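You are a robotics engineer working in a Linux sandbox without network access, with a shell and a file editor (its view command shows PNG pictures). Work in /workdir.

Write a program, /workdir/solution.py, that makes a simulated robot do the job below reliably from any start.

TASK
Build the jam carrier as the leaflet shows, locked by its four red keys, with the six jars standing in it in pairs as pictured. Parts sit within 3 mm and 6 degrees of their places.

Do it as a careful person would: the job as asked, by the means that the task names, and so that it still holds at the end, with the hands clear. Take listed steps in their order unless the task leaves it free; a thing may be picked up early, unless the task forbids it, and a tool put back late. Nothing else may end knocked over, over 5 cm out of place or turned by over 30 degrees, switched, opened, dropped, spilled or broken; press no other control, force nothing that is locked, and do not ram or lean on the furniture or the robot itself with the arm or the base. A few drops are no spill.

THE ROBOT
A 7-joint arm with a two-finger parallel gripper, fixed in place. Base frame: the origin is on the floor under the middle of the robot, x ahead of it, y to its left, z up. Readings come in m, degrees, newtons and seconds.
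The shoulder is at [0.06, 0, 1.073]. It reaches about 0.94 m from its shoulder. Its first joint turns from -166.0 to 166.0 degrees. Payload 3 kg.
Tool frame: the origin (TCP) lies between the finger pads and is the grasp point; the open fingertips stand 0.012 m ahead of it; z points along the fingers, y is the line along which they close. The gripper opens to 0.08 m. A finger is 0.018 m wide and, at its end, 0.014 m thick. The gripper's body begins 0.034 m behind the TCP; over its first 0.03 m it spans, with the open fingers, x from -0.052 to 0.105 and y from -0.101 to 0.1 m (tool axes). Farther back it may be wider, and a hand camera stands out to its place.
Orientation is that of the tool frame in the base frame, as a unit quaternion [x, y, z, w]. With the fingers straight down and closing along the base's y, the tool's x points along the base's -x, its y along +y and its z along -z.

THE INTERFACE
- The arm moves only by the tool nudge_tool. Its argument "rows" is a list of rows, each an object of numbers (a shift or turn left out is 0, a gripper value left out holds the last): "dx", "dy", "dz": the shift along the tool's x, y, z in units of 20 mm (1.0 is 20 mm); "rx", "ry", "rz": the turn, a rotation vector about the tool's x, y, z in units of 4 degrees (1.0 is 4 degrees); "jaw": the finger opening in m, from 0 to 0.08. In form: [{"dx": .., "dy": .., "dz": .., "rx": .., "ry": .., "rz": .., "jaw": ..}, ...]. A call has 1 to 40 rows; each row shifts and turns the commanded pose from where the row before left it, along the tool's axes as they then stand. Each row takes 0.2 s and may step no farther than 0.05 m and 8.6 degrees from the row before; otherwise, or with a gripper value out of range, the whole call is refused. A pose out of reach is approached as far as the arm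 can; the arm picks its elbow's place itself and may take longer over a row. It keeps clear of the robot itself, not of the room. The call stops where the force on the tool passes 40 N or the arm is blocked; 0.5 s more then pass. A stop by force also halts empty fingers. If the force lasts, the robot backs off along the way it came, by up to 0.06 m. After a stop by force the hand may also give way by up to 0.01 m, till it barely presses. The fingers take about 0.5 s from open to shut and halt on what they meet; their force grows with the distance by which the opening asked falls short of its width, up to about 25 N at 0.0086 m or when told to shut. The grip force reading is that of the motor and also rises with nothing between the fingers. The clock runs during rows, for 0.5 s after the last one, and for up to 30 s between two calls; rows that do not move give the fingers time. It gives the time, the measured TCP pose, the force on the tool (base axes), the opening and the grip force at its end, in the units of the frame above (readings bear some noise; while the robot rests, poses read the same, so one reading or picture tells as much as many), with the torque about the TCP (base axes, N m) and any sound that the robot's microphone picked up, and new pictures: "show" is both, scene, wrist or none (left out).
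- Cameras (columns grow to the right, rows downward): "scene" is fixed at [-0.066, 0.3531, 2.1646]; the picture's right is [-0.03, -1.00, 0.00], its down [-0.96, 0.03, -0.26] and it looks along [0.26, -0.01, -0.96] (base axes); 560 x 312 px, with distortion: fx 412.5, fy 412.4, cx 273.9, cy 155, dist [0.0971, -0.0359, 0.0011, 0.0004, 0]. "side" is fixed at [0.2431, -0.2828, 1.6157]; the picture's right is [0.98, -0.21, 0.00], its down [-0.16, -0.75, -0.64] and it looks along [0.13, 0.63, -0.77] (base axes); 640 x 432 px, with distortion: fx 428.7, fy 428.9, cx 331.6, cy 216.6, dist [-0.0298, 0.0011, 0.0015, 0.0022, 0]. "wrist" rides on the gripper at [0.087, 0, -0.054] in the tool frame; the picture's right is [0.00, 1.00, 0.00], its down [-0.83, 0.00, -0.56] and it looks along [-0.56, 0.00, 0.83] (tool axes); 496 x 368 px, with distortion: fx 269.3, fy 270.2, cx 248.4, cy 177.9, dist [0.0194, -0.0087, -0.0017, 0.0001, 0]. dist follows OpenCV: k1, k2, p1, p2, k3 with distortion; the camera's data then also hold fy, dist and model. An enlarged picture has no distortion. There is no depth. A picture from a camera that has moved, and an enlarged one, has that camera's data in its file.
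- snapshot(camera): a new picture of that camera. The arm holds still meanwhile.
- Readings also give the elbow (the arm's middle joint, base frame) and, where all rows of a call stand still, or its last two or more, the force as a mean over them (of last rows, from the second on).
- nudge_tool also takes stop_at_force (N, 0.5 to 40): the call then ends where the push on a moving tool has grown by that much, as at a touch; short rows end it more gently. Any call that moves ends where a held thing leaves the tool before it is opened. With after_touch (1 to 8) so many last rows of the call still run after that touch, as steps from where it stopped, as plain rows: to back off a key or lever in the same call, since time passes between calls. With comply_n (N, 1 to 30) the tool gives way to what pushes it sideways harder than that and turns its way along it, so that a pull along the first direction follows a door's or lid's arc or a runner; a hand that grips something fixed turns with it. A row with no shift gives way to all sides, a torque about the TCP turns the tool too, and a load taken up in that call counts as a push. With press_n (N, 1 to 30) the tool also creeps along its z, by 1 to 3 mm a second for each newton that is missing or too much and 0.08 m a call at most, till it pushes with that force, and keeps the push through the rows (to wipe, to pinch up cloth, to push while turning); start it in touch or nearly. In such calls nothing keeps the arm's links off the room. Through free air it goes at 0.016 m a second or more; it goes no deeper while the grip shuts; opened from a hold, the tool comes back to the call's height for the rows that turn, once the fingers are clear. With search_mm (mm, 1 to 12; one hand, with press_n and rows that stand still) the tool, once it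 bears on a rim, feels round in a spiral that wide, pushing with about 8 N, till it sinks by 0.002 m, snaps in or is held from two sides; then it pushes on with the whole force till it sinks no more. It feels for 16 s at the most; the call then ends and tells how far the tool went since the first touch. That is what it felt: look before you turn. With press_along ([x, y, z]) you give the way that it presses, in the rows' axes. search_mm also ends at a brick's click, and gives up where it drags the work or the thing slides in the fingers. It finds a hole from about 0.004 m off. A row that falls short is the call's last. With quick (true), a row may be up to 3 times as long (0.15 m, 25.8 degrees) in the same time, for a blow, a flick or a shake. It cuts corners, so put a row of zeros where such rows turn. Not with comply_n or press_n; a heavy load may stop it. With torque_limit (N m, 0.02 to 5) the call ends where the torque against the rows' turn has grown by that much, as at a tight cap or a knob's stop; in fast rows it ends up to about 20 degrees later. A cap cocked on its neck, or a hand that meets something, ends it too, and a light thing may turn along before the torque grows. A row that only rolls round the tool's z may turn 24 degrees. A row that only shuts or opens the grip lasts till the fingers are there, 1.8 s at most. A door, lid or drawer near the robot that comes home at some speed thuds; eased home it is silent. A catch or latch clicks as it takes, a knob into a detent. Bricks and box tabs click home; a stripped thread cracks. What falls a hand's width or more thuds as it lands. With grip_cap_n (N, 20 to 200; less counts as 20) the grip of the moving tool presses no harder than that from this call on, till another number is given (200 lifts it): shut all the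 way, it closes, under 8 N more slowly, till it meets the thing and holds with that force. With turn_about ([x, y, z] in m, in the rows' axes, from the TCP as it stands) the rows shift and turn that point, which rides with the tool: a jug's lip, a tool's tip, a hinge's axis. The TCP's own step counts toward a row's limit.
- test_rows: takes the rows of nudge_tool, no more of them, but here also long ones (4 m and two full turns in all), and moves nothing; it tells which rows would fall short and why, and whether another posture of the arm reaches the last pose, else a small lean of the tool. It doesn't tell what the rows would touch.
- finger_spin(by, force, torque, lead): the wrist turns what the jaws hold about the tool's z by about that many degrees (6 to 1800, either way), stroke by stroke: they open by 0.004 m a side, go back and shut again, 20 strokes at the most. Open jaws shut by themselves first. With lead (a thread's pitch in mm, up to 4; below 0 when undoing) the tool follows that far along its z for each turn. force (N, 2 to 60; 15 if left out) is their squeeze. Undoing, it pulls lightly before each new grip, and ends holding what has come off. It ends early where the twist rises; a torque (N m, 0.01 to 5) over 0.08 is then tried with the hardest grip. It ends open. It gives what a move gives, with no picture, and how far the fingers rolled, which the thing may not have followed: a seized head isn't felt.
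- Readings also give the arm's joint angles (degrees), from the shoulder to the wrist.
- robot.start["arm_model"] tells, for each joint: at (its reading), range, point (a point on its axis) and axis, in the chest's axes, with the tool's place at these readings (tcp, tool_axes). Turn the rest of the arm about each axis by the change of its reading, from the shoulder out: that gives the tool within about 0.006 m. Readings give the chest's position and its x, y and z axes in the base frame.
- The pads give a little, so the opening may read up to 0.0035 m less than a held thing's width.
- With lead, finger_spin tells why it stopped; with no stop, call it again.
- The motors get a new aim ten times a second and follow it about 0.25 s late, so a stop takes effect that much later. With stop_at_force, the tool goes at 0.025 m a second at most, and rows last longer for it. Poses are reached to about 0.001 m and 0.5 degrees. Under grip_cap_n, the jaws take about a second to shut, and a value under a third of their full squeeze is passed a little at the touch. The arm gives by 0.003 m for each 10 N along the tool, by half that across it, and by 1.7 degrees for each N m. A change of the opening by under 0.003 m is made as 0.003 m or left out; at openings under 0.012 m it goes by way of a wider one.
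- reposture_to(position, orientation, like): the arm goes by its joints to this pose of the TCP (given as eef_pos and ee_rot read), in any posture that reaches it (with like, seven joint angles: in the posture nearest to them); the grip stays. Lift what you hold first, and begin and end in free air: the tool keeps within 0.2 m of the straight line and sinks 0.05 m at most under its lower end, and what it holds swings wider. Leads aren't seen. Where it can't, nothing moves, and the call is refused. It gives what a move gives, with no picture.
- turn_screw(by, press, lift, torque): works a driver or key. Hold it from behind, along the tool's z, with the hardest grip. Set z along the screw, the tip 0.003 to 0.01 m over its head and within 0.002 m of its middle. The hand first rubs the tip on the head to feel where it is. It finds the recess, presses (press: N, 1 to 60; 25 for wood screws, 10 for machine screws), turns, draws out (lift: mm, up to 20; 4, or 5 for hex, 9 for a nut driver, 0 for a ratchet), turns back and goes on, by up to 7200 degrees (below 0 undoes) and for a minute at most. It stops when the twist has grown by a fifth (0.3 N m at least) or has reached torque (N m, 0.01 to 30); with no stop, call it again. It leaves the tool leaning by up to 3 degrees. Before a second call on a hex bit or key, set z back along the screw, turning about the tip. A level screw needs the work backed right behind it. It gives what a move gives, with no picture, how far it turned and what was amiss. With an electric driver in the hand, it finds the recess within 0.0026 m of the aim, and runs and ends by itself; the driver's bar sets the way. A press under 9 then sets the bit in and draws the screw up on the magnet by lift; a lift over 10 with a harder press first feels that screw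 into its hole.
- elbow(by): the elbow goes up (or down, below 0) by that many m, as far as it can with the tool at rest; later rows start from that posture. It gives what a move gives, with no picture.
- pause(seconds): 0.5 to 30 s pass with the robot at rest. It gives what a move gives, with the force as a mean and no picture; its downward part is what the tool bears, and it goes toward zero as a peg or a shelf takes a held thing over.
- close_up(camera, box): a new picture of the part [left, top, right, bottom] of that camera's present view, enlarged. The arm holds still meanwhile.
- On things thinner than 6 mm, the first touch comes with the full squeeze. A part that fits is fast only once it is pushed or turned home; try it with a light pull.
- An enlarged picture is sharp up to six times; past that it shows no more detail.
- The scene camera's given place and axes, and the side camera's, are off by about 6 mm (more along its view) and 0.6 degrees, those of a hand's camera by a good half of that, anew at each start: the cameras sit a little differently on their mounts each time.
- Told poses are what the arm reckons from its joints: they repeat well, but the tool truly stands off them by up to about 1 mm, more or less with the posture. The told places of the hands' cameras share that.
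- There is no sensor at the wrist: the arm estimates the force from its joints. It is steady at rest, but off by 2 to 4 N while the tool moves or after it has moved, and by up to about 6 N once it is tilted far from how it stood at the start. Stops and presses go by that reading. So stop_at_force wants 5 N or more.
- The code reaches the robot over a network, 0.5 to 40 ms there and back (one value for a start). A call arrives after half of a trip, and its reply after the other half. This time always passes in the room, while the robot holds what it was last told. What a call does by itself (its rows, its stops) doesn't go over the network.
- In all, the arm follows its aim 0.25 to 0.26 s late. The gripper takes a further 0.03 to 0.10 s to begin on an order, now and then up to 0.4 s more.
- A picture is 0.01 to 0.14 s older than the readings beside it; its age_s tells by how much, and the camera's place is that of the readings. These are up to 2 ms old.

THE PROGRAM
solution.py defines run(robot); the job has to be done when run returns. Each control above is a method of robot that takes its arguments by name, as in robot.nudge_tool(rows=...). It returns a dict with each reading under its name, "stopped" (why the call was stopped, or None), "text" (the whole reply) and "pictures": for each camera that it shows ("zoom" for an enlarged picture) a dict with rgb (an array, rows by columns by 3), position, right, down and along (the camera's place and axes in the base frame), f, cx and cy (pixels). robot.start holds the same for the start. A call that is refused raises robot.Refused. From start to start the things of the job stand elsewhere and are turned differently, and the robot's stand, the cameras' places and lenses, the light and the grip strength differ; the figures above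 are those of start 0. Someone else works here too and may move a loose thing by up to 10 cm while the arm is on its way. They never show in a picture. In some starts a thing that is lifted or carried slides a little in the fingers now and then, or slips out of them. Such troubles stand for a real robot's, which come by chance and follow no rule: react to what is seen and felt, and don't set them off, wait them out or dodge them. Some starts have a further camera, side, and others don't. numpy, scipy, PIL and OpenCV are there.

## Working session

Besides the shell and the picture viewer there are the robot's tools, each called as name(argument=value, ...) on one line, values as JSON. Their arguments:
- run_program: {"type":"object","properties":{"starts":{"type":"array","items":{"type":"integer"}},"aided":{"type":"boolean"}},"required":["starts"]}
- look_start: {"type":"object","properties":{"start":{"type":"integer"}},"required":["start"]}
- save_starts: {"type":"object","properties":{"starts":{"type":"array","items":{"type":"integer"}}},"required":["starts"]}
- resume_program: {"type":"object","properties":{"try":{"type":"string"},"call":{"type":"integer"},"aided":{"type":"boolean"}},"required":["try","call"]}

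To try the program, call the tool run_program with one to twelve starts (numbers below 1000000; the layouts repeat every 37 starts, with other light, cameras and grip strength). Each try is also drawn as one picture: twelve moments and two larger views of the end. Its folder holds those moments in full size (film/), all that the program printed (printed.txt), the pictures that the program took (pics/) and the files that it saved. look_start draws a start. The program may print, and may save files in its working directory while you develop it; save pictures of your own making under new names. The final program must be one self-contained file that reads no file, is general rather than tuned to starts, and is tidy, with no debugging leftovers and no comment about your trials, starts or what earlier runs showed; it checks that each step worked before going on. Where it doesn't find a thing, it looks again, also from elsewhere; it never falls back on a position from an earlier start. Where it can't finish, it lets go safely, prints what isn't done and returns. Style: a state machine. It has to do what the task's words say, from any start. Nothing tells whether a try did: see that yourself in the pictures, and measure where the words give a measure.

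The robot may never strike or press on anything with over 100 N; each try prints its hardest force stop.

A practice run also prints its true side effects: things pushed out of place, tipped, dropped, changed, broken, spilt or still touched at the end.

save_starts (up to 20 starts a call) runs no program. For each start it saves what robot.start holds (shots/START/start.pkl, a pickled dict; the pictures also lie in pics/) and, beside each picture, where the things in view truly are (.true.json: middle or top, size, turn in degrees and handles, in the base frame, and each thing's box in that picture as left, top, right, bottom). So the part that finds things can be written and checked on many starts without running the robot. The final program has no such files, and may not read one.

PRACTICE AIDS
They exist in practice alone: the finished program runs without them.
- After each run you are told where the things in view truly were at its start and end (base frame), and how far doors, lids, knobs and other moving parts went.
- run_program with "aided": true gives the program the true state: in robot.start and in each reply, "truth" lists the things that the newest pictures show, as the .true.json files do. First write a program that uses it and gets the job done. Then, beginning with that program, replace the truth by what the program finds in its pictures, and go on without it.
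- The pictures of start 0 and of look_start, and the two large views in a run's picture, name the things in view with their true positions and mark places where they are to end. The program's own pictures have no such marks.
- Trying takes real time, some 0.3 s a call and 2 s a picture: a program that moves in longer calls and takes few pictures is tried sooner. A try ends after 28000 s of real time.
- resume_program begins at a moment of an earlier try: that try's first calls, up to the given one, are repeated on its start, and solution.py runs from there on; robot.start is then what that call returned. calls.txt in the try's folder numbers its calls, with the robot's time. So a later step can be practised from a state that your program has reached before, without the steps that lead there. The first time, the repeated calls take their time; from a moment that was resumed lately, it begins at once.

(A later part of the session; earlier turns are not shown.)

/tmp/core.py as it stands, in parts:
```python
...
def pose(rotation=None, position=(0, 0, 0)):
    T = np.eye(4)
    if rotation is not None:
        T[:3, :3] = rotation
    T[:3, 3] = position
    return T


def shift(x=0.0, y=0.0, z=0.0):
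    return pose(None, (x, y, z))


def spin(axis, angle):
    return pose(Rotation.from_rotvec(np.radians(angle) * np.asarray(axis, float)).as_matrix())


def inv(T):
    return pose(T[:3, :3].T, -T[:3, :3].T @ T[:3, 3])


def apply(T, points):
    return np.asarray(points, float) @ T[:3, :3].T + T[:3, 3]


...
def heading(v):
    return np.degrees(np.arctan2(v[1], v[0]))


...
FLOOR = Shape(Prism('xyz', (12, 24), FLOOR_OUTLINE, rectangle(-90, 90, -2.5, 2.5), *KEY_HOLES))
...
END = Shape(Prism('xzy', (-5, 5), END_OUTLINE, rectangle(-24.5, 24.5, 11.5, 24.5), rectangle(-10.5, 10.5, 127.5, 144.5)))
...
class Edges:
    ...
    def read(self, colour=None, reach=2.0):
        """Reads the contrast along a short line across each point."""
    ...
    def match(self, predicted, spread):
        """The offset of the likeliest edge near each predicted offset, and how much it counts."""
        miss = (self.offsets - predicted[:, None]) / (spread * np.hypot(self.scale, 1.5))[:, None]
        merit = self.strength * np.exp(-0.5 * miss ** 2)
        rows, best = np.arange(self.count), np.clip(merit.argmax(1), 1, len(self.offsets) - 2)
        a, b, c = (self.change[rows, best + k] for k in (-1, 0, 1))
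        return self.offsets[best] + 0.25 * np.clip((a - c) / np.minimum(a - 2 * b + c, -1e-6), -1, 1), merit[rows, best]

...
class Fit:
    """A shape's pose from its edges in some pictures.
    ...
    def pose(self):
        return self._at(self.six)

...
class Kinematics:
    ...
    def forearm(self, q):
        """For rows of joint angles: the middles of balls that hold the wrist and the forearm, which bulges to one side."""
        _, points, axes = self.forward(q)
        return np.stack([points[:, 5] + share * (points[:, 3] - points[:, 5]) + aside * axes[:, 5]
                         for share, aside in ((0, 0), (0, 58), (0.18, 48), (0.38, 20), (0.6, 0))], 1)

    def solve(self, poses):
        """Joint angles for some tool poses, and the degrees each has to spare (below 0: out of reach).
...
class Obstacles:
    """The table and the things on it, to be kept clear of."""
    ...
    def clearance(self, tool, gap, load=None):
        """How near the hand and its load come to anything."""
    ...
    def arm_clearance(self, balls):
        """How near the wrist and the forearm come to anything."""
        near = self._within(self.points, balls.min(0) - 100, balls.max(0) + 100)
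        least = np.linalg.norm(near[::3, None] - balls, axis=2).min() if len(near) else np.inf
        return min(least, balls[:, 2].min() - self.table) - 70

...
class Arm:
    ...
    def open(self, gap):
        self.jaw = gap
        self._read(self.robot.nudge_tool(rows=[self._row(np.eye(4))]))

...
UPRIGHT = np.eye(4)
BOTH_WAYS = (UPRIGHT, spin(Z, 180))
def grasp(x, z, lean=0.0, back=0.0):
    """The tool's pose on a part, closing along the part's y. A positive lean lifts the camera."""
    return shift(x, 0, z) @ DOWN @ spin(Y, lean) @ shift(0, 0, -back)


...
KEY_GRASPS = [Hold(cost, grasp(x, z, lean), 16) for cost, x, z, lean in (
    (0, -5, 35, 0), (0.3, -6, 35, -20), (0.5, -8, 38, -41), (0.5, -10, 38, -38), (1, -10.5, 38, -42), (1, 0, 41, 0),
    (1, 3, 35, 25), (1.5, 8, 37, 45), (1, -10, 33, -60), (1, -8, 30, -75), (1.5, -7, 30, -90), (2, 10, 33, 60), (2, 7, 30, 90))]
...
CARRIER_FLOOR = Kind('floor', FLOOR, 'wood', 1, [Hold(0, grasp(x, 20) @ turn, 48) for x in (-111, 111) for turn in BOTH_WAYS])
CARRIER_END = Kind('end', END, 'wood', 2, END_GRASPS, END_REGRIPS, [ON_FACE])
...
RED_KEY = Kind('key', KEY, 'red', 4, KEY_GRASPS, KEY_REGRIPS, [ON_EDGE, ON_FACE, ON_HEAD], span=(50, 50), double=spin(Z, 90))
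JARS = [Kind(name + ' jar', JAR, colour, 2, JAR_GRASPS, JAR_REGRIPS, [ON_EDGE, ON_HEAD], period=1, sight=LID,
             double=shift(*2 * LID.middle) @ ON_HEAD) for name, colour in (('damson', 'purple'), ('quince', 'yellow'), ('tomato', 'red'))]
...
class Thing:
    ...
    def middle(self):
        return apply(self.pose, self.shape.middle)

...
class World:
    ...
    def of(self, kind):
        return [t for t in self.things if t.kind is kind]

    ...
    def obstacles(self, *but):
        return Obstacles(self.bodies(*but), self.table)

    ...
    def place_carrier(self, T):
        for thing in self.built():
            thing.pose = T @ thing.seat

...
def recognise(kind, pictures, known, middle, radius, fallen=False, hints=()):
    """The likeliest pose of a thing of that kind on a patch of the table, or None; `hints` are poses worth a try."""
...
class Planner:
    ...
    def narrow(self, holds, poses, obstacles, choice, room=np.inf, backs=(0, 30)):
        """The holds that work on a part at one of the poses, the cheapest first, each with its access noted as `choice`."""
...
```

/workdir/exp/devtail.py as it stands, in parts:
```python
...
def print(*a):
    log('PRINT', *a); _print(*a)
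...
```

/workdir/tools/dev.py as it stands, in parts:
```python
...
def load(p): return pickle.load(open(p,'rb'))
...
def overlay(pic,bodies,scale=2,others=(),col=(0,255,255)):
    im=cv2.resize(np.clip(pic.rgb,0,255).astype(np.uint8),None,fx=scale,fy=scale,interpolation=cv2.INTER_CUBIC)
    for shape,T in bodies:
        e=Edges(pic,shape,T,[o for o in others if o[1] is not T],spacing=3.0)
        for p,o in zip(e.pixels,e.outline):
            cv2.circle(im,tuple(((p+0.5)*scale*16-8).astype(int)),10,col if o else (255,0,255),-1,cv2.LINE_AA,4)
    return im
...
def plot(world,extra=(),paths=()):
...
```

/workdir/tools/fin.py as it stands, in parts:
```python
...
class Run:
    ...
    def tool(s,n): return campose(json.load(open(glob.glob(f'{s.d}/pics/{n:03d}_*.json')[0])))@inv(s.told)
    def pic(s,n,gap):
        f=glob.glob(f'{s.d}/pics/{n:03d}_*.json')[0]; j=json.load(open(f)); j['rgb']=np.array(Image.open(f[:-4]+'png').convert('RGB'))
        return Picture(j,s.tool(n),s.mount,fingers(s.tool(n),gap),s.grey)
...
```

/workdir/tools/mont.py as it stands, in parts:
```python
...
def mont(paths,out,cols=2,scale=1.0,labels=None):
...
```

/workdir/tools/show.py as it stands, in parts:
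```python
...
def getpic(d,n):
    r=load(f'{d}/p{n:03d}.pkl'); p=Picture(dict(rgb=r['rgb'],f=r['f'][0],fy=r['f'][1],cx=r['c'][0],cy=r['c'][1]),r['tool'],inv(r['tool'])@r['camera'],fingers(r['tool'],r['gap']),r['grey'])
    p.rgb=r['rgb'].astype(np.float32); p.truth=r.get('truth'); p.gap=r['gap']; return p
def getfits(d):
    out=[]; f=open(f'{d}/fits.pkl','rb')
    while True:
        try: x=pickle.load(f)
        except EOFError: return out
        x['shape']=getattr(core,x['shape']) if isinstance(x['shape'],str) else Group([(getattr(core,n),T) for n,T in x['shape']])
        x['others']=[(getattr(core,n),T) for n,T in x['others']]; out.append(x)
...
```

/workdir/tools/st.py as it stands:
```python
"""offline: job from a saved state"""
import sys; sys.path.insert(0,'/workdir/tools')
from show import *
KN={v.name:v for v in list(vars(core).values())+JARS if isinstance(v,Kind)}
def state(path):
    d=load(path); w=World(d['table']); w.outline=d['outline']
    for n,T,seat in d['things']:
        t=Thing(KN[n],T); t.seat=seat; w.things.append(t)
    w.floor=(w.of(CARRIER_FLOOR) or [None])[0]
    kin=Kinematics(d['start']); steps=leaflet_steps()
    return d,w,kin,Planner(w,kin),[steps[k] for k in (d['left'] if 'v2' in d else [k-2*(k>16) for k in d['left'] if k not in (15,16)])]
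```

```bash
cd /workdir && cat tools/show.py | head -60; ls runs | tr '\n' ' '; ls runs/031_start20 | head -8; ls runs/031_start20 | wc -l; OMP_NUM_THREADS=1 python /tmp/d36.py
```

```text
"""show.py RUNDIR n1 n2 ... : pictures with the last fits drawn (cyan) ; suffix r = raw"""
import sys; sys.path.insert(0,'/workdir/tools')
from dev import *
def getpic(d,n):
    r=load(f'{d}/p{n:03d}.pkl'); p=Picture(dict(rgb=r['rgb'],f=r['f'][0],fy=r['f'][1],cx=r['c'][0],cy=r['c'][1]),r['tool'],inv(r['tool'])@r['camera'],fingers(r['tool'],r['gap']),r['grey'])
    p.rgb=r['rgb'].astype(np.float32); p.truth=r.get('truth'); p.gap=r['gap']; return p
def getfits(d):
    out=[]; f=open(f'{d}/fits.pkl','rb')
    while True:
        try: x=pickle.load(f)
        except EOFError: return out
        x['shape']=getattr(core,x['shape']) if isinstance(x['shape'],str) else Group([(getattr(core,n),T) for n,T in x['shape']])
        x['others']=[(getattr(core,n),T) for n,T in x['others']]; out.append(x)
if __name__=='__main__':
    ims=[];labs=[]; cols=3; sc=1
    for a in sys.argv[1:]:
        if a.startswith('runs'): d=a; F=getfits(d) if os.path.exists(d+'/fits.pkl') else []; continue
        if a.startswith('c'): cols=int(a[1:]); continue
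        if a.startswith('x'): sc=float(a[1:]); continue
        n=int(a.rstrip('r')); p=getpic(d,n); im=cv2.resize(p.rgb.astype(np.uint8),None,fx=sc,fy=sc,interpolation=cv2.INTER_CUBIC)
        for x in F if not a.endswith('r') else ():
            if n in x['pics'] and (n==x['pics'][-1] or x['who'] in('measure','see_carrier','check')):
                e=Edges(p,x['shape'],x['pose'],x['others'],spacing=5.0)
                for q in e.pixels: cv2.circle(im,tuple(((q+0.5)*sc*16-8).astype(int)),11,(0,255,255) if x['who']=='see_carrier' else (255,0,255) if x['colour']!='red' else (255,255,0),-1,cv2.LINE_AA,4)
        ims.append(im[::-1,::-1].copy()); labs.append(f'{d[5:]} {n}')
    mont(ims,'/workdir/pics/m.png',min(cols,len(ims)),labels=labs)
002_start0 003_start0 004_start0 005_start4 005_start5 005_start7 006_start4 007_start1 007_start11 007_start13 007_start16 007_start17 007_start19 007_start2 007_start3 007_start4 007_start5 007_start6 007_start8 008_start1 009_start3 009_start6 010_start3 010_start6 011_start3 011_start6 012_start3 012_start6 013_start6 014_start6 015_start1 015_start2 015_start3 015_start6 016_start1 016_start3 016_start6 017_start6 018_start0 018_start10 018_start11 018_start12 018_start2 018_start3 018_start5 018_start7 018_start8 018_start9 019_start0 019_start1 019_start12 019_start17 019_start4 019_start6 019_start9 020_start9 021_start12 021_start13 021_start17 021_start19 021_start2 021_start4 021_start5 022_start10 022_start11 022_start14 022_start15 022_start3 022_start7 022_start8 023_start10 023_start11 023_start14 023_start15 023_start16 023_start7 023_start8 024_start7 025_start1 025_start18 025_start2 025_start4 025_start5 025_start6 025_start9 026_start6 027_start9 028_start0 028_start12 028_start13 028_start17 028_start3 028_start6 028_start9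 029_start38 029_start39 029_start41 029_start42 029_start44 029_start45 029_start47 030_start41 030_start47 030_start48 030_start49 030_start50 030_start53 030_start55 031_start20 031_start21 031_start22 031_start23 031_start24 031_start25 031_start26 032_start57 032_start58 032_start59 032_start60 032_start61 032_start63 033_start39 033_start42 033_start46 033_start51 033_start54 033_start56 033_start62 034_start42 035_start27 035_start28 035_start29 035_start30 035_start31 036_start30 037_start30 038_start32 038_start33 038_start34 038_start35 038_start36 calls.txt
film
film.png
fits.pkl
log.txt
p001.pkl
p002.pkl
p003.pkl
285
mount [ 2.2  2.1  2.  -0.2  0.1 -0.1] floor [357.5 519.5 739.6] 145.12045606850015
site [419.6 559.4 739.8] -24.921796722100595
lean -0.5319724034892002 tool [187.6 735.2 936. ]
110 held [ 0.5 -0.   0.3 -0.  -0.2 -0.1] 0.90 181 | carrier [419.6 559.4 739.8] 155.1 0.00 | end in carrier [285.9 -61.6  43.7  -0.4  -0.6  85.2] nominal [285.9 -61.6  44.   -0.3  -0.5  85.1]
115 held [ 0.1 -0.1  0.5 -0.   0.1 -0.1] 0.85 184 | carrier [419.  559.7 738.8] 155.1 0.75 | end in carrier [-142.3    0.2   45.3   -0.3    0.1   -0.3] nominal [-142.3    0.6   45.7   -0.2    0.    -0.4]
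121 held [ 1.  -0.1  0.3 -0.1  0.6 -0.1] 0.88 180 | carrier [419.1 559.5 739. ] 155.1 0.78 | end in carrier [-142.8   -2.2    1.4   -0.3    0.1    0.1] nominal [-142.7    0.4    1.7    0.3    0.     0. ]
124 held [ 1.2 -0.   0.2 -0.2  0.5 -0.1] 0.86 180 | carrier [419.2 559.7 739.2] 155.2 0.74 | end in carrier [-119.7   -2.     1.1   -0.2    0.3   -0.5] nominal [-119.2    0.5    1.3    0.3    0.1   -0.6]
127 held [ 1.1 -0.   0.2 -0.3  0.6  0. ] 0.83 180 | carrier [416.1 561.7 739.4] 155.3 0.82 | end in carrier [-94.8  -2.4   0.9  -0.2   0.5  -0.2] nominal [-94.    0.2   1.1   0.4   0.2  -0.2]
lean -10.237697711147632 tool [211.6 777.9 935.7]
147 held [ 0.1 -0.1  1.5  0.1 -0.2 -0.1] 0.84 159 | carrier [416.1 561.7 739.4] 155.3 0.00 | end in carrier [ 277.5 -110.6   43.    -0.3   -0.5   85.2] nominal [ 276.8 -110.2   44.5   -0.1   -0.4   85.1]
152 held [ 0.4 -0.   1.3  0.1  0.5 -0.1] 0.83 159 | carrier [416.8 562.  739.1] 155.2 0.81 | end in carrier [142.    2.   45.2   0.8  -0.1  -0.3] nominal [142.3   0.5  46.6   0.4  -0.2  -0.4]
158 held [ 0.7 -0.   1.2  0.1  1.1 -0.1] 0.88 160 | carrier [416.8 562.  739.1] 155.2 0.81 | end in carrier [142.1   1.5   1.1   0.7  -0.3  -0.3] nominal [142.3  -1.9   2.4  -0.4  -0.4  -0.4]
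161 held [ 0.2 -0.   1.4 -0.6  0.7  0.3] 0.83 161 | carrier [426.  558.4 739.2] 156.0 0.82 | end in carrier [131.7  -3.    1.2   0.2  -1.4  -1.4] nominal [130.   -4.7   2.5  -0.5  -0.8  -1.2]
175 held [ 0.8 -0.1  1.2 -0.   0.9 -0.1] 0.81 159 | carrier [426.4 557.8 739.2] 156.0 0.83 | end in carrier [142.    2.9  45.8   0.7  -0.1  -0. ] nominal [142.    0.1  47.1  -0.1  -0.1  -0.1]
181 held [ 0.8 -0.  -0.8 -0.   1.  -0.1] 0.88 169 | carrier [426.5 557.4 739.5] 156.0 0.84 | end in carrier [142.3   2.    0.9   0.5  -0.2   0. ] nominal [142.3  -1.6   0.3  -0.5  -0.2  -0. ]
185 held [ 0.9 -0.  -0.9 -0.4  0.8  0.1] 0.84 169 | carrier [437.9 553.6 739.2] 156.6 0.85 | end in carrier [131.9  -0.7   1.    0.3  -0.6  -0.7] nominal [130.8  -4.    0.3  -0.5  -0.2  -0.7]
198 held [ 1.1 -0.  -1.  -0.   0.9 -0.1] 0.80 169 | carrier [438.  553.6 739. ] 156.5 0.84 | end in carrier [141.1   4.   46.    0.6   0.4  -0. ] nominal [141.1   0.4  45.3  -0.3   0.4  -0.2]
205 held [ 0.8 -0.  -2.7 -0.1  1.  -0.1] 0.86 173 | carrier [438.1 553.4 738.9] 156.5 0.84 | end in carrier [142.9   2.4   1.2   0.5  -0.2  -0.1] nominal [142.7  -1.6  -1.3  -0.5  -0.1  -0.2]
208 held [ 0.3 -0.1 -2.9 -0.7  1.3  0.2] 0.80 175 | carrier [447.6 549.8 739.2] 157.1 0.83 | end in carrier [131.6  -0.1   1.3   0.8  -1.2  -0.9] nominal [129.7  -4.3  -1.5  -0.5  -0.5  -0.8]
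lean 0.37673503459596613 tool [199.4 465.7 928.2]
230 held [-1.  -0.1  1.3 -0.  -0.8  0. ] 0.78 162 | carrier [447.6 549.8 739.2] 157.1 0.00 | end in carrier [197.5 175.3  35.7   0.3  -0.3 -37.5] nominal [195.7 173.   37.   -0.4  -0.1 -37.5]
234 held [-0.9 -0.1  1.3 -0.  -0.6  0. ] 0.82 163 | carrier [447.1 549.3 740. ] 157.1 0.73 | end in carrier [142.7  -0.8  44.7  -0.3   0.3  -0.1] nominal [142.7   1.8  46.    0.4   0.3  -0.1]
240 held [-0.9 -0.1  1.9 -0.  -0.8 -0. ] 0.89 163 | carrier [447.6 549.4 739.7] 157.1 0.73 | end in carrier [143.    0.5   0.4  -0.2  -0.2  -0.1] nominal [143.    3.4   2.3   0.5  -0.2  -0.1]
243 held [-0.9 -0.1  1.7 -0.3 -0.7  0.1] 0.87 161 | carrier [447.7 549.  739.7] 157.2 0.68 | end in carrier [120.6  -0.6   0.5  -0.2  -0.5  -0.4] nominal [119.8   2.3   2.2   0.5  -0.2  -0.3]
245 held [-1.  -0.1  1.9 -0.7 -0.7  0.2] 0.81 161 | carrier [449.2 547.5 739.8] 157.2 0.71 | end in carrier [95.  -0.   0.4 -0.1 -1.1 -0.4] nominal [93.2  2.7  2.3  0.5 -0.4 -0.2]
```

```bash
cd /workdir && cat > /tmp/ev_end.py <<'EOF'
import sys,re; sys.path.insert(0,'/workdir/tools')
from st import *
np.set_printoptions(precision=1,suppress=True,linewidth=220)
rows=[]
def levelled(T,table): return shift(*T[:2,3],table)@spin(Z,heading(T[:3,0]))
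for d in sorted(glob.glob('runs/03[12]_start*')+glob.glob('runs/030_start*')+glob.glob('runs/028_start*')):
    if not os.path.exists(d+'/fits.pkl') or not os.path.exists(d+'/p001.pkl'): continue
    F=getfits(d); L=open(d+'/log.txt').read().split('\n')
    table=load(sorted(glob.glob(d+'/state_0*.pkl'))[0])['table']
    k=0
    for i,l in enumerate(L):
        if not l.startswith('== slide_home'): continue
        j=i+1; ns=[]
        while not L[j].startswith('=='):
            m=re.match(r'fit see_held END \[(\d+)\]',L[j].strip())
            if m and int(m.group(1)) not in ns: ns.append(int(m.group(1)))
            j+=1
        if len(ns)<3 or not L[j].startswith('== release'): continue
        H={n:[x for x in F if x['who']=='see_held' and x['pics']==[n]] for n in ns}
        C={n:[x for x in F if x['who']=='see_carrier' and x['pics']==[n]][0] for n in ns}
        P={n:getpic(d,n) for n in ns}
        lean=np.degrees(np.arcsin(P[ns[0]].tool[2,0]))
        lat=lambda n,T: apply(inv(C[n]['pose'])@T,(0,0,18))[1]*np.sign((inv(C[n]['pose'])@P[n].tool)[1,0])
        held0=inv(P[ns[0]].tool)@H[ns[0]][0]['guess']
        n=ns[2]; p=P[n]; out=[lat(n,H[n][0]['pose']),lat(n,p.tool@held0)]
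        # first-observe estimates carried to the home picture
        out.append(lat(n,p.tool@inv(P[ns[0]].tool)@H[ns[0]][0]['pose']))
        p0=P[ns[0]]; g=levelled(H[ns[0]][0]['guess'],table)
        for sl in ((3,.2,.8,.2,.1,.2),(3,.2,2,.2,.1,.2),(3,.2,.3,.2,.03,.2),(3,.2,3,.2,.3,.2)):
            f=Fit(END,g,[p0],sl,g,H[ns[0]][0]['others'],'wood'); out.append(lat(n,p.tool@inv(p0.tool)@f.pose))
        nom=inv(grasp(0,152,5*round(lean/5)))
        out.append(lat(n,p.tool@nom))
        rows.append(out); print(d[5:],'lean %.0f'%lean,np.array(out),'z %.1f sup %.2f'%(f.six[2],f.support),flush=True)
R=np.array(rows); print('home-online, prior, first-online, lvl.8, lvl2, lvl.3, lvl3, nominal'); print(len(R),'mean',R.mean(0).round(2).tolist(),'std',R.std(0).round(2).tolist(),'max',np.abs(R).max(0))
EOF
OMP_NUM_THREADS=1 python /tmp/ev_end.py
```

```text
028_start0 lean 0 [-0.4 -0.4 -0.6 -0.6 -0.6 -0.6 -0.5 -0.2] z 0.8 sup 0.89
028_start0 lean 0 [-0.3 -0.2 -0.4 -0.4 -0.4 -0.4 -0.4 -0.3] z 1.2 sup 0.89
028_start12 lean -0 [-0.3  0.6 -0.1 -0.  -0.1 -0.  -0.1 -0.2] z -0.2 sup 0.94
028_start12 lean -31 [-2.  -0.5  0.2  0.4  0.4  0.2  0.3 -1.8] z -0.3 sup 0.93
028_start13 lean -1 [-0.2 -1.7  0.2 -0.1 -0.1 -0.2 -0.1 -1.3] z 1.2 sup 0.93
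028_start13 lean -11 [ 0.3 -0.1 -1.4  0.5  0.6 -0.4  1.  -3.3] z 1.1 sup 0.90
028_start17 lean -31 [1.7 0.4 1.6 0.7 0.6 1.4 0.7 0.2] z 1.3 sup 0.90
028_start17 lean 0 [ 0.1 -0.2  0.2  0.2  0.2  0.1  0.2  0.4] z 1.7 sup 0.91
028_start3 lean -0 [ 0.2  0.4  0.5  1.7  1.5  1.2  0.4 -0.5] z -0.0 sup 0.94
028_start3 lean 0 [-0.5 -0.6 -0.3 -0.5 -0.5 -0.5 -0.4 -1. ] z 0.2 sup 0.93
028_start6 lean 0 [-0.   0.5 -0.   0.   0.  -0.   0.   0.1] z 0.4 sup 0.92
028_start6 lean -0 [-0.3 -0.4 -0.4 -0.2 -0.2 -0.2  1.6 -0.6] z 1.6 sup 0.86
028_start9 lean -10 [-0.7 -0.5 -0.9 -0.4 -0.4 -0.4 -0.7 -0.2] z -0.1 sup 0.89
028_start9 lean -20 [ 0.6  1.   0.1  0.8  0.7  1.   0.6 -0. ] z -0.5 sup 0.93
030_start41 lean 0 [0.4 1.  0.5 0.7 0.7 0.8 0.6 0.9] z 0.2 sup 0.93
030_start41 lean 0 [0.5 0.6 0.5 0.5 0.5 0.5 0.4 2.5] z 0.2 sup 0.92
030_start47 lean 0 [-0.1  0.4  0.1  0.2  0.2  0.2  0.1  0.8] z -0.1 sup 0.93
030_start47 lean -1 [ 0.6 -0.2  0.3  0.4  0.4  0.4  0.3  0.2] z 0.3 sup 0.92
030_start48 lean 0 [0.3 0.7 0.4 0.4 0.5 0.4 0.4 0. ] z 0.9 sup 0.93
030_start48 lean -20 [-2.5  2.  -0.3  0.3  0.3  0.2 -1.  -1.4] z 0.5 sup 0.93
030_start49 lean 1 [0.4 1.5 0.7 0.8 0.9 0.9 0.7 2.7] z 0.6 sup 0.93
030_start49 lean 45 [-0.3 -2.  -0.2 -0.6 -0.7 -0.  -0.6 -2.9] z 1.2 sup 0.92
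030_start50 lean -0 [-0.3 -0.  -0.3 -0.2 -0.2 -0.2 -0.3  0.2] z 0.2 sup 0.94
030_start50 lean 10 [-0.4  0.1 -0.   0.1  0.1  0.1  0.   0.7] z 0.4 sup 0.93
030_start53 lean -11 [ 2.1  1.4  1.7  1.2  1.2 -0.3  1.4  2.6] z 0.8 sup 0.89
030_start53 lean -19 [-0.8  0.9  0.7  0.6  0.7  0.5  0.7  1.1] z 0.4 sup 0.91
030_start55 lean 1 [-0.  -0.2 -0.2 -0.1 -0.1 -0.  -0.2  1.6] z -0.4 sup 0.94
030_start55 lean -0 [ 0.4 -0.4  0.4  0.4  0.4  0.4  0.3 -0.7] z -0.2 sup 0.91
031_start20 lean -0 [-0.4 -0.7 -0.6 -0.4 -0.4 -0.4 -0.5 -0.1] z 0.9 sup 0.93
031_start20 lean -20 [ 0.  -1.3 -0.5 -0.6 -0.5 -0.6 -0.5 -0.7] z 0.5 sup 0.91
031_start21 lean 0 [-0.2  0.3  0.   0.1  0.1  0.1  0.   0.4] z 0.5 sup 0.88
031_start21 lean 0 [-0.2 -0.6 -0.6 -0.4 -0.4 -0.4 -0.5 -0.1] z 0.7 sup 0.92
031_start22 lean -2 [-0.  -2.9  0.8  0.5  0.5  0.5  2.5 -3.8] z 1.4 sup 0.92
031_start22 lean 0 [-0.1  0.2 -0.1 -0.  -0.  -0.1 -0.1 -0.1] z 0.6 sup 0.92
031_start22 lean 1 [ 0.   1.2 -0.1 -0.1 -0.1 -0.1 -0.1  1.8] z 0.7 sup 0.92
031_start23 lean -0 [ 0.   1.1 -0.1  0.1  0.1  0.1 -0.1  0.9] z 0.8 sup 0.93
031_start23 lean -0 [-0.4 -0.6 -0.3 -0.3 -0.3 -0.3 -0.3 -1.8] z 0.4 sup 0.93
031_start24 lean -20 [-0.9 -0.3  0.6  0.5  0.5  0.3  0.4 -0.2] z 0.4 sup 0.89
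031_start24 lean 45 [-0.2 -1.  -0.1 -0.4 -0.3 -0.4 -0.3 -1.5] z 0.7 sup 0.94
031_start25 lean -0 [ 0.1 -0.4 -0.2 -0.1 -0.1 -0.1 -0.1 -1.2] z 0.4 sup 0.92
031_start25 lean 0 [ 0.4 -0.  -0.4 -0.4 -0.4 -0.4 -0.4 -0.4] z 0.1 sup 0.92
031_start25 lean -0 [ 0.4 -0.2  0.3  0.3  0.3  0.3  0.3  0. ] z 0.2 sup 0.92
031_start26 lean -10 [ 0.4  0.3  0.8  0.2  0.3  0.1  0.3 -0.8] z 0.8 sup 0.94
031_start26 lean -31 [ 0.3  1.5  1.1  0.9  0.9  1.2  1.  -1.2] z 0.8 sup 0.91
032_start57 lean -0 [-0.3 -1.3 -0.6 -0.6 -0.6 -0.6 -0.6 -2.1] z 0.3 sup 0.94
032_start57 lean -20 [ 0.5 -0.9 -0.8 -1.1 -1.1 -1.1 -1.  -1.5] z 0.2 sup 0.91
032_start58 lean 0 [-0.1  0.2 -0.3 -0.  -0.  -0.1  0.6  0.8] z 1.1 sup 0.88
032_start58 lean 1 [-0.3 -0.3 -0.4 -0.4 -0.3 -0.4 -0.4  1. ] z 0.4 sup 0.91
032_start59 lean -0 [-0.  -0.3  0.1  0.2  0.2  0.2  0.1  0.6] z 0.7 sup 0.93
032_start59 lean -0 [ 0.4  0.3  0.4  0.5  0.5  0.4  0.5 -0.1] z 1.0 sup 0.93
032_start60 lean 0 [ 0.  -0.   0.   0.2  0.2  0.2  0.1  0.6] z -0.1 sup 0.92
032_start61 lean -20 [ 0.2  1.2  0.3  0.6  0.7  0.6  0.6 -0.1] z 0.4 sup 0.90
032_start61 lean -45 [-0.8  0.3 -0.3  0.3  0.2  0.5  0.2 -0. ] z 0.2 sup 0.92
032_start63 lean -10 [ 0.2 -0.1  0.1 -0.2 -0.2 -0.3 -0.1 -0.3] z 0.8 sup 0.93
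032_start63 lean -30 [-1.5 -0.  -0.  -0.3 -0.3 -0.1 -0.3 -0.4] z 0.6 sup 0.90
home-online, prior, first-online, lvl.8, lvl2, lvl.3, lvl3, nominal
55 mean [-0.07, -0.0, 0.04, 0.11, 0.11, 0.08, 0.12, -0.19] std [0.69, 0.88, 0.56, 0.5, 0.5, 0.5, 0.62, 1.28] max [2.5 2.9 1.7 1.7 1.5 1.4 2.5 3.8]
```

```bash
cd /workdir && cat > /tmp/d36b.py <<'EOF'
import sys; sys.path.insert(0,'/workdir/tools')
from fin import *
r=Run('runs/038_start36',(358,519,145))
F=recognise(CARRIER_FLOOR,[r.pic(97,80),r.pic(99,80)],[],np.r_[420,540,r.table],150)
if F[0,0]>0: F=F@spin(Z,180)
def levelled(T,table): return shift(*T[:2,3],table)@spin(Z,heading(T[:3,0]))
ims=[]
for group in ((121,124,127),(158,161),(181,185),(205,208),(240,243,245)):
    t=r.tool(group[0]); lean=np.degrees(np.arcsin(t[2,0])); print('lean %.1f'%lean)
    held=inv(grasp(0,152,5*round(lean/5)))
    for n in group:
        p=r.pic(n,10); g=levelled(p.tool@held,r.table)
        G=shift(*F[:2,3],r.table)@spin(Z,heading(F[:3,0]))
        c=Fit(FLOOR,G,[p],(6,2,.7,.1,.1,1),G,[(END,g)]); F=c.pose if c.support>.5 else F
        lat=lambda T: apply(inv(F)@T,(0,0,18))[1]
        out=[]
        for sl in ((3,.2,.8,.2,.1,.2),(3,.2,2,.2,.1,.2),(3,.2,.3,.2,.03,.2),(3,.2,3,.2,.3,.2),(3,.2,3,.2,1,.2)):
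            f=Fit(END,g,[p],sl,g,[(FLOOR,F)],'wood'); out.append('%.1f(z%.1f p%.1f s%.2f)'%(lat(f.pose),f.six[2],f.six[4],f.support))
        print(n,'tool z %.1f'%(p.tool[2,3]-r.table),'tool lat %.1f'%lat(p.tool@shift(0,0,-18)),'guess %.1f'%lat(g),*out,'carrier sup %.2f'%c.support)
        if n in (121,158): ims.append(overlay(p,[(END,f.pose),(FLOOR,F)],2,[(END,f.pose),(FLOOR,F)]))
mont(ims,'pics/m.png',2,0.95)
EOF
OMP_NUM_THREADS=1 python /tmp/d36b.py
```

```text
mount [ 2.2  2.1  2.  -0.2  0.1 -0.1] floor [357.5 519.5 739.6] 145.12045606850015
lean -0.4
121 tool z 153.0 tool lat -0.5 guess 0.4 -1.9(z0.8 p0.0 s0.88) -1.9(z0.8 p0.0 s0.88) -0.1(z-0.1 p-0.0 s0.91) -0.3(z2.4 p0.1 s0.87) -2.0(z0.8 p0.1 s0.88) carrier sup 0.76
124 tool z 153.0 tool lat -0.4 guess 0.5 0.1(z-0.0 p-0.0 s0.88) -1.8(z0.9 p0.0 s0.86) 0.0(z-0.1 p-0.0 s0.88) 0.3(z0.2 p-0.3 s0.87) -1.9(z0.9 p0.1 s0.86) carrier sup 0.74
127 tool z 153.0 tool lat -0.8 guess 0.2 -0.3(z0.0 p-0.0 s0.85) -0.2(z0.1 p-0.0 s0.86) -0.3(z0.0 p-0.0 s0.85) -0.0(z0.1 p-0.2 s0.85) -2.2(z0.9 p0.1 s0.82) carrier sup 0.82
lean -10.4
158 tool z 153.8 tool lat -0.7 guess -1.8 0.6(z0.8 p0.0 s0.88) 0.8(z0.9 p0.1 s0.88) -1.6(z0.1 p0.0 s0.89) 1.0(z0.8 p0.3 s0.89) 1.1(z0.6 p0.5 s0.88) carrier sup 0.80
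161 tool z 154.0 tool lat -3.3 guess -4.6 -4.6(z0.3 p-0.0 s0.78) -4.6(z0.3 p-0.0 s0.78) -4.6(z0.2 p-0.0 s0.78) -4.2(z0.5 p-0.1 s0.78) -4.7(z0.5 p-0.3 s0.78) carrier sup 0.82
lean -10.5
181 tool z 152.1 tool lat -0.2 guess -1.6 1.5(z1.0 p0.0 s0.87) 1.5(z1.0 p0.0 s0.87) 0.8(z0.7 p0.0 s0.88) 1.6(z1.0 p0.1 s0.87) 1.7(z1.0 p0.2 s0.87) carrier sup 0.84
185 tool z 151.9 tool lat -2.5 guess -4.0 -1.1(z0.7 p0.0 s0.82) -1.1(z0.7 p0.0 s0.81) -2.6(z0.2 p-0.0 s0.84) -1.0(z0.7 p0.1 s0.82) -0.8(z0.6 p0.2 s0.82) carrier sup 0.86
lean -10.5
205 tool z 149.9 tool lat -0.3 guess -1.5 -1.1(z0.0 p-0.0 s0.88) 0.6(z0.5 p0.0 s0.87) -1.0(z0.0 p-0.0 s0.88) 0.6(z0.5 p0.0 s0.87) 2.3(z0.6 p0.5 s0.85) carrier sup 0.83
208 tool z 150.1 tool lat -3.0 guess -4.3 -4.4(z0.2 p0.0 s0.77) -4.9(z0.1 p-0.0 s0.76) -4.1(z0.2 p0.0 s0.77) -4.0(z0.4 p0.1 s0.77) -5.6(z0.3 p-0.6 s0.77) carrier sup 0.86
lean 0.5
240 tool z 154.3 tool lat 2.0 guess 3.4 0.7(z0.3 p-0.0 s0.88) 0.7(z0.3 p-0.0 s0.88) 0.7(z0.1 p-0.0 s0.88) 0.9(z2.6 p0.1 s0.82) 0.6(z0.4 p-0.2 s0.89) carrier sup 0.73
243 tool z 154.2 tool lat 0.9 guess 2.3 -0.4(z0.3 p-0.0 s0.86) 1.5(z1.2 p0.0 s0.82) -0.4(z0.2 p-0.0 s0.86) -0.5(z0.4 p-0.2 s0.86) 0.2(z1.6 p-1.1 s0.82) carrier sup 0.69
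245 tool z 154.5 tool lat 1.3 guess 2.7 0.1(z0.4 p-0.0 s0.75) 0.1(z0.4 p-0.0 s0.76) 0.1(z0.2 p0.0 s0.75) 0.3(z0.6 p-0.1 s0.74) 0.8(z1.6 p-0.8 s0.74) carrier sup 0.71
```

```bash
cd /workdir && cat > /tmp/p36.py <<'EOF'
import sys; sys.path.insert(0,'/workdir/tools')
from st import *
np.set_printoptions(precision=1,suppress=True,linewidth=220)
d,w,kin,pl,steps=state('runs/038_start36/world.pkl')
im0=plot(w,[],[])
w.things=[t for t in w.things if not(t.kind is JARS[1] and np.linalg.norm(t.middle[:2]-(450,480))<150)]
for t,s in zip(w.of(CARRIER_END),steps[:2]): t.seat=s.goals[0][0]
w.floor.seat=UPRIGHT
for xy,yaw in (((419.6,559.4),155.1),((426,558),156),((438,553.6),156.6),((449.5,547.3),157.2)):
    w.place_carrier(shift(*xy,w.table)@spin(Z,yaw))
    for end in BOTH_WAYS:
        T=w.floor.pose@end@shift(-108.5,0,8)@KEY_GRASPS[2].pose
        near=sorted((round(float(Obstacles([(t.shape,t.pose)],-999).clearance(T,20)),1),t.kind.name) for t in w.things)[:3]
        print(xy,near,'table %.1f'%Obstacles([],w.table).clearance(T,20),'arm %.1f'%w.obstacles().arm_clearance(kin.forearm(kin.solve([T])[0])[0]),kin.solve([T])[1],[ (round(h.cost,1)) for h in pl.narrow(KEY_GRASPS,[w.floor.pose@end@shift(-108.5,0,8)],w.obstacles(*w.of(RED_KEY)),'drop',room=4,backs=(0,))])
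mont([im0,plot(w,[],[])],'pics/m.png',2)
EOF
OMP_NUM_THREADS=1 python /tmp/p36.py; cat runs/038_start36/printed.txt; tail -5 runs/038_start36/calls.txt
```

```text
(419.6, 559.4) [(2.2, 'end'), (7.0, 'floor'), (13.6, 'leaflet')] table 13.6 arm 63.8 [39.] [np.float64(2.5), np.float64(2.7), np.float64(5.2)]
(419.6, 559.4) [(2.2, 'end'), (7.1, 'floor'), (20.5, 'rack of the ends')] table 13.6 arm 102.7 [18.1] [np.float64(2.5), np.float64(2.7), np.float64(5.2)]
(426, 558) [(2.2, 'end'), (7.0, 'floor'), (9.1, 'leaflet')] table 13.6 arm 63.8 [35.6] [np.float64(2.5), np.float64(2.7), np.float64(5.2)]
(426, 558) [(2.2, 'end'), (7.1, 'floor'), (21.8, 'rack of the ends')] table 13.6 arm 101.6 [19.1] [np.float64(2.5), np.float64(2.7), np.float64(5.2)]
(438, 553.6) [(2.2, 'end'), (3.2, 'leaflet'), (7.0, 'floor')] table 13.6 arm 63.8 [31.1] [np.float64(2.5), np.float64(5.2)]
(438, 553.6) [(2.2, 'end'), (7.1, 'floor'), (23.8, 'rack of the ends')] table 13.6 arm 100.3 [20.3] [np.float64(2.5), np.float64(2.7), np.float64(5.2)]
(449.5, 547.3) [(-0.3, 'leaflet'), (2.2, 'end'), (7.0, 'floor')] table 13.6 arm 63.8 [26.7] []
(449.5, 547.3) [(2.2, 'end'), (7.1, 'floor'), (28.4, 'rack of the ends')] table 13.6 arm 99.0 [21.6] [np.float64(2.5), np.float64(2.7), np.float64(5.2)]
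Stopped because no way is found to bring the key to its place. Not done: key, key, side, side, long divider, short divider, short divider, quince jar, quince jar, damson jar, damson jar, tomato jar, tomato jar, key, key, bar
533 1147.9 s snapshot
534 1150.8 s nudge_tool
535 1150.8 s snapshot
536 1152.5 s nudge_tool
537 1153.3 s nudge_tool
```

View /workdir/runs/038_start36/film.png

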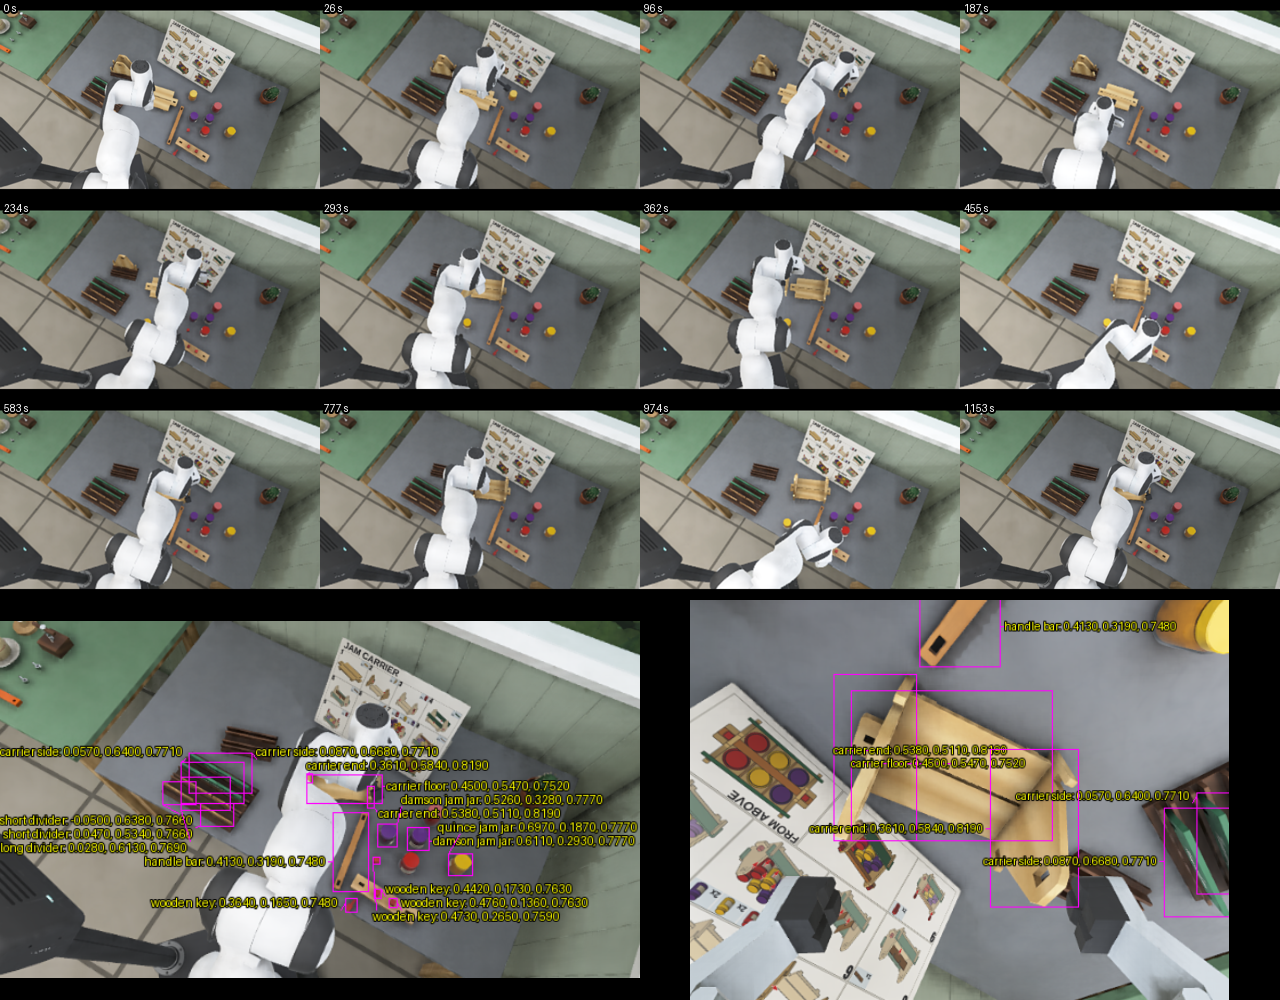

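```bash
cd /workdir && md5sum solution.py && diff -rq src /tmp/src_038; cat tools/rep.py; grep -n "END = \|END_RACK\b" -A6 src/a_geometry.py | head -40; cat /tmp/zs2.py | head -30
```

```text
443727c75b50570fa6bfd406ee4042b1  solution.py
def rep(p,*pairs):
    s=open(p).read()
    for a,b in pairs:
        assert s.count(a)==1,(a,s.count(a)); s=s.replace(a,b)
    open(p,'w').write(s)
258:END = Shape(Prism('xzy', (-5, 5), END_OUTLINE, rectangle(-24.5, 24.5, 11.5, 24.5), rectangle(-10.5, 10.5, 127.5, 144.5)))
259-RACKED_ENDS = Shape(*[Prism('xzy', (y - 5, y + 5), [(u, max(v + 8, 28)) for u, v in END_OUTLINE]) for y in (-25, 25)])
260-SIDE = Shape(Prism('xzy', (-4, 4), mirrored(slot(95.25, 5.75, 0, 22.5) + [(113, 0), (113, 46)])))
261-RACKED_SIDES = Shape(box(-113, 113, 16, 24, 22, 54), box(-113, 113, 56, 64, 22, 54))
262-LONG = Shape(Prism('xzy', (-2, 2), mirrored([(87, 0), (89, 2), (89, 42)] + slot(30.4, 2.5, 42, -18.25)[::-1])))
263-SHORT = Shape(Prism('xzy', (-2, 2), slot(0, 2.5, 0, 18.25) + [(59, 0), (59, 36), (-59, 36), (-59, 0)]))
264-BAR = Shape(Prism('xyz', (0, 16), fourfold([(124, 10), (127, 7)]), *KEY_HOLES), bevel=1.2)
--
276:END_RACK = rack(84, 46, 28, [(-25, 5.5), (25, 5.5)])
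277-SIDE_RACK = rack(130, 82, 22, [(-60, 2.5), (-20, 2.5), (20, 4.5), (60, 4.5)])
278-RACK_PLATE = Shape(box(-130, 130, -82, 82, 0, 15), step=12.0)
279-BLOCK_HOLES = (-75, -25, 25, 75)
280-BLOCK = Shape(Prism('xyz', (0, 24), rectangle(-100, 100, -22, 22),
281-                    *[rectangle(x - 8.5, x + 8.5, -4.5, 4.5) for x in BLOCK_HOLES]))
282-LEAFLET = Shape(Prism('yzx', (-210, 210), [(0, 3), (149, 260), (152, 258), (3, 1)]), step=12.0)
import glob,re,pickle,numpy as np,collections
np.set_printoptions(precision=1,suppress=True,linewidth=200)
R=collections.defaultdict(list); EX=collections.defaultdict(list); H=collections.defaultdict(list); S=collections.defaultdict(list); C=collections.defaultdict(list)
for d in sorted(glob.glob('runs/02[6-9]_*')+glob.glob('runs/03[0-3]_*')+glob.glob('runs/036_*')):
    try: L=open(d+'/log.txt').read().split('\n')
    except Exception: continue
    state=''
    for l in L:
        if l.startswith('=='): state=l.split()[1]; what=l.split(' call')[0].split(None,2)[-1]
        m=re.match(r'RESULT (.*?) (True|False) \[(.*?)\] sup (\S+)',l)
        if m and state=='verify':
            v=np.array(m[3].split(),float); R[m[1].split()[-1] if 'jar' in m[1] else m[1]].append([np.hypot(*v[:2]),v[2],np.linalg.norm(v[3:]),float(m[4]),m[2]=='True'])
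        m=re.match(r'expect (\S+) of (\S+) \[(.*?)\]',l)
        if m: EX[state,float(m[2])].append((float(m[1]),float(m[3].split()[2])))
        m=re.match(r'fit (see_held|see_carrier) (\S+) .* sup (\S+)',l)
        if m: S[m[1],state].append(float(m[3]))
        m=re.match(r'closed (\S+)',l)
        if m and state=='grip': C[what.split()[-1]].append(float(m[1]))
for k,v in R.items():
    v=np.array(v); ok=v[v[:,4]>0]; print(k,len(v),'xy',np.sort(ok[:,0])[-3:],'z',np.sort(ok[:,1])[[0,-3,-2,-1]],'tilt',np.sort(ok[:,2])[-3:],'sup',100*np.sort(ok[:,3])[:3],'| rejected',v[v[:,4]==0][:,:4].round(1).tolist())
for k,v in EX.items(): v=sorted(v); print(k,'largest (miss,z)',v[-7:])
for k,v in S.items(): print(k,len(v),100*np.percentile(v,[0,1,5,50]))
```

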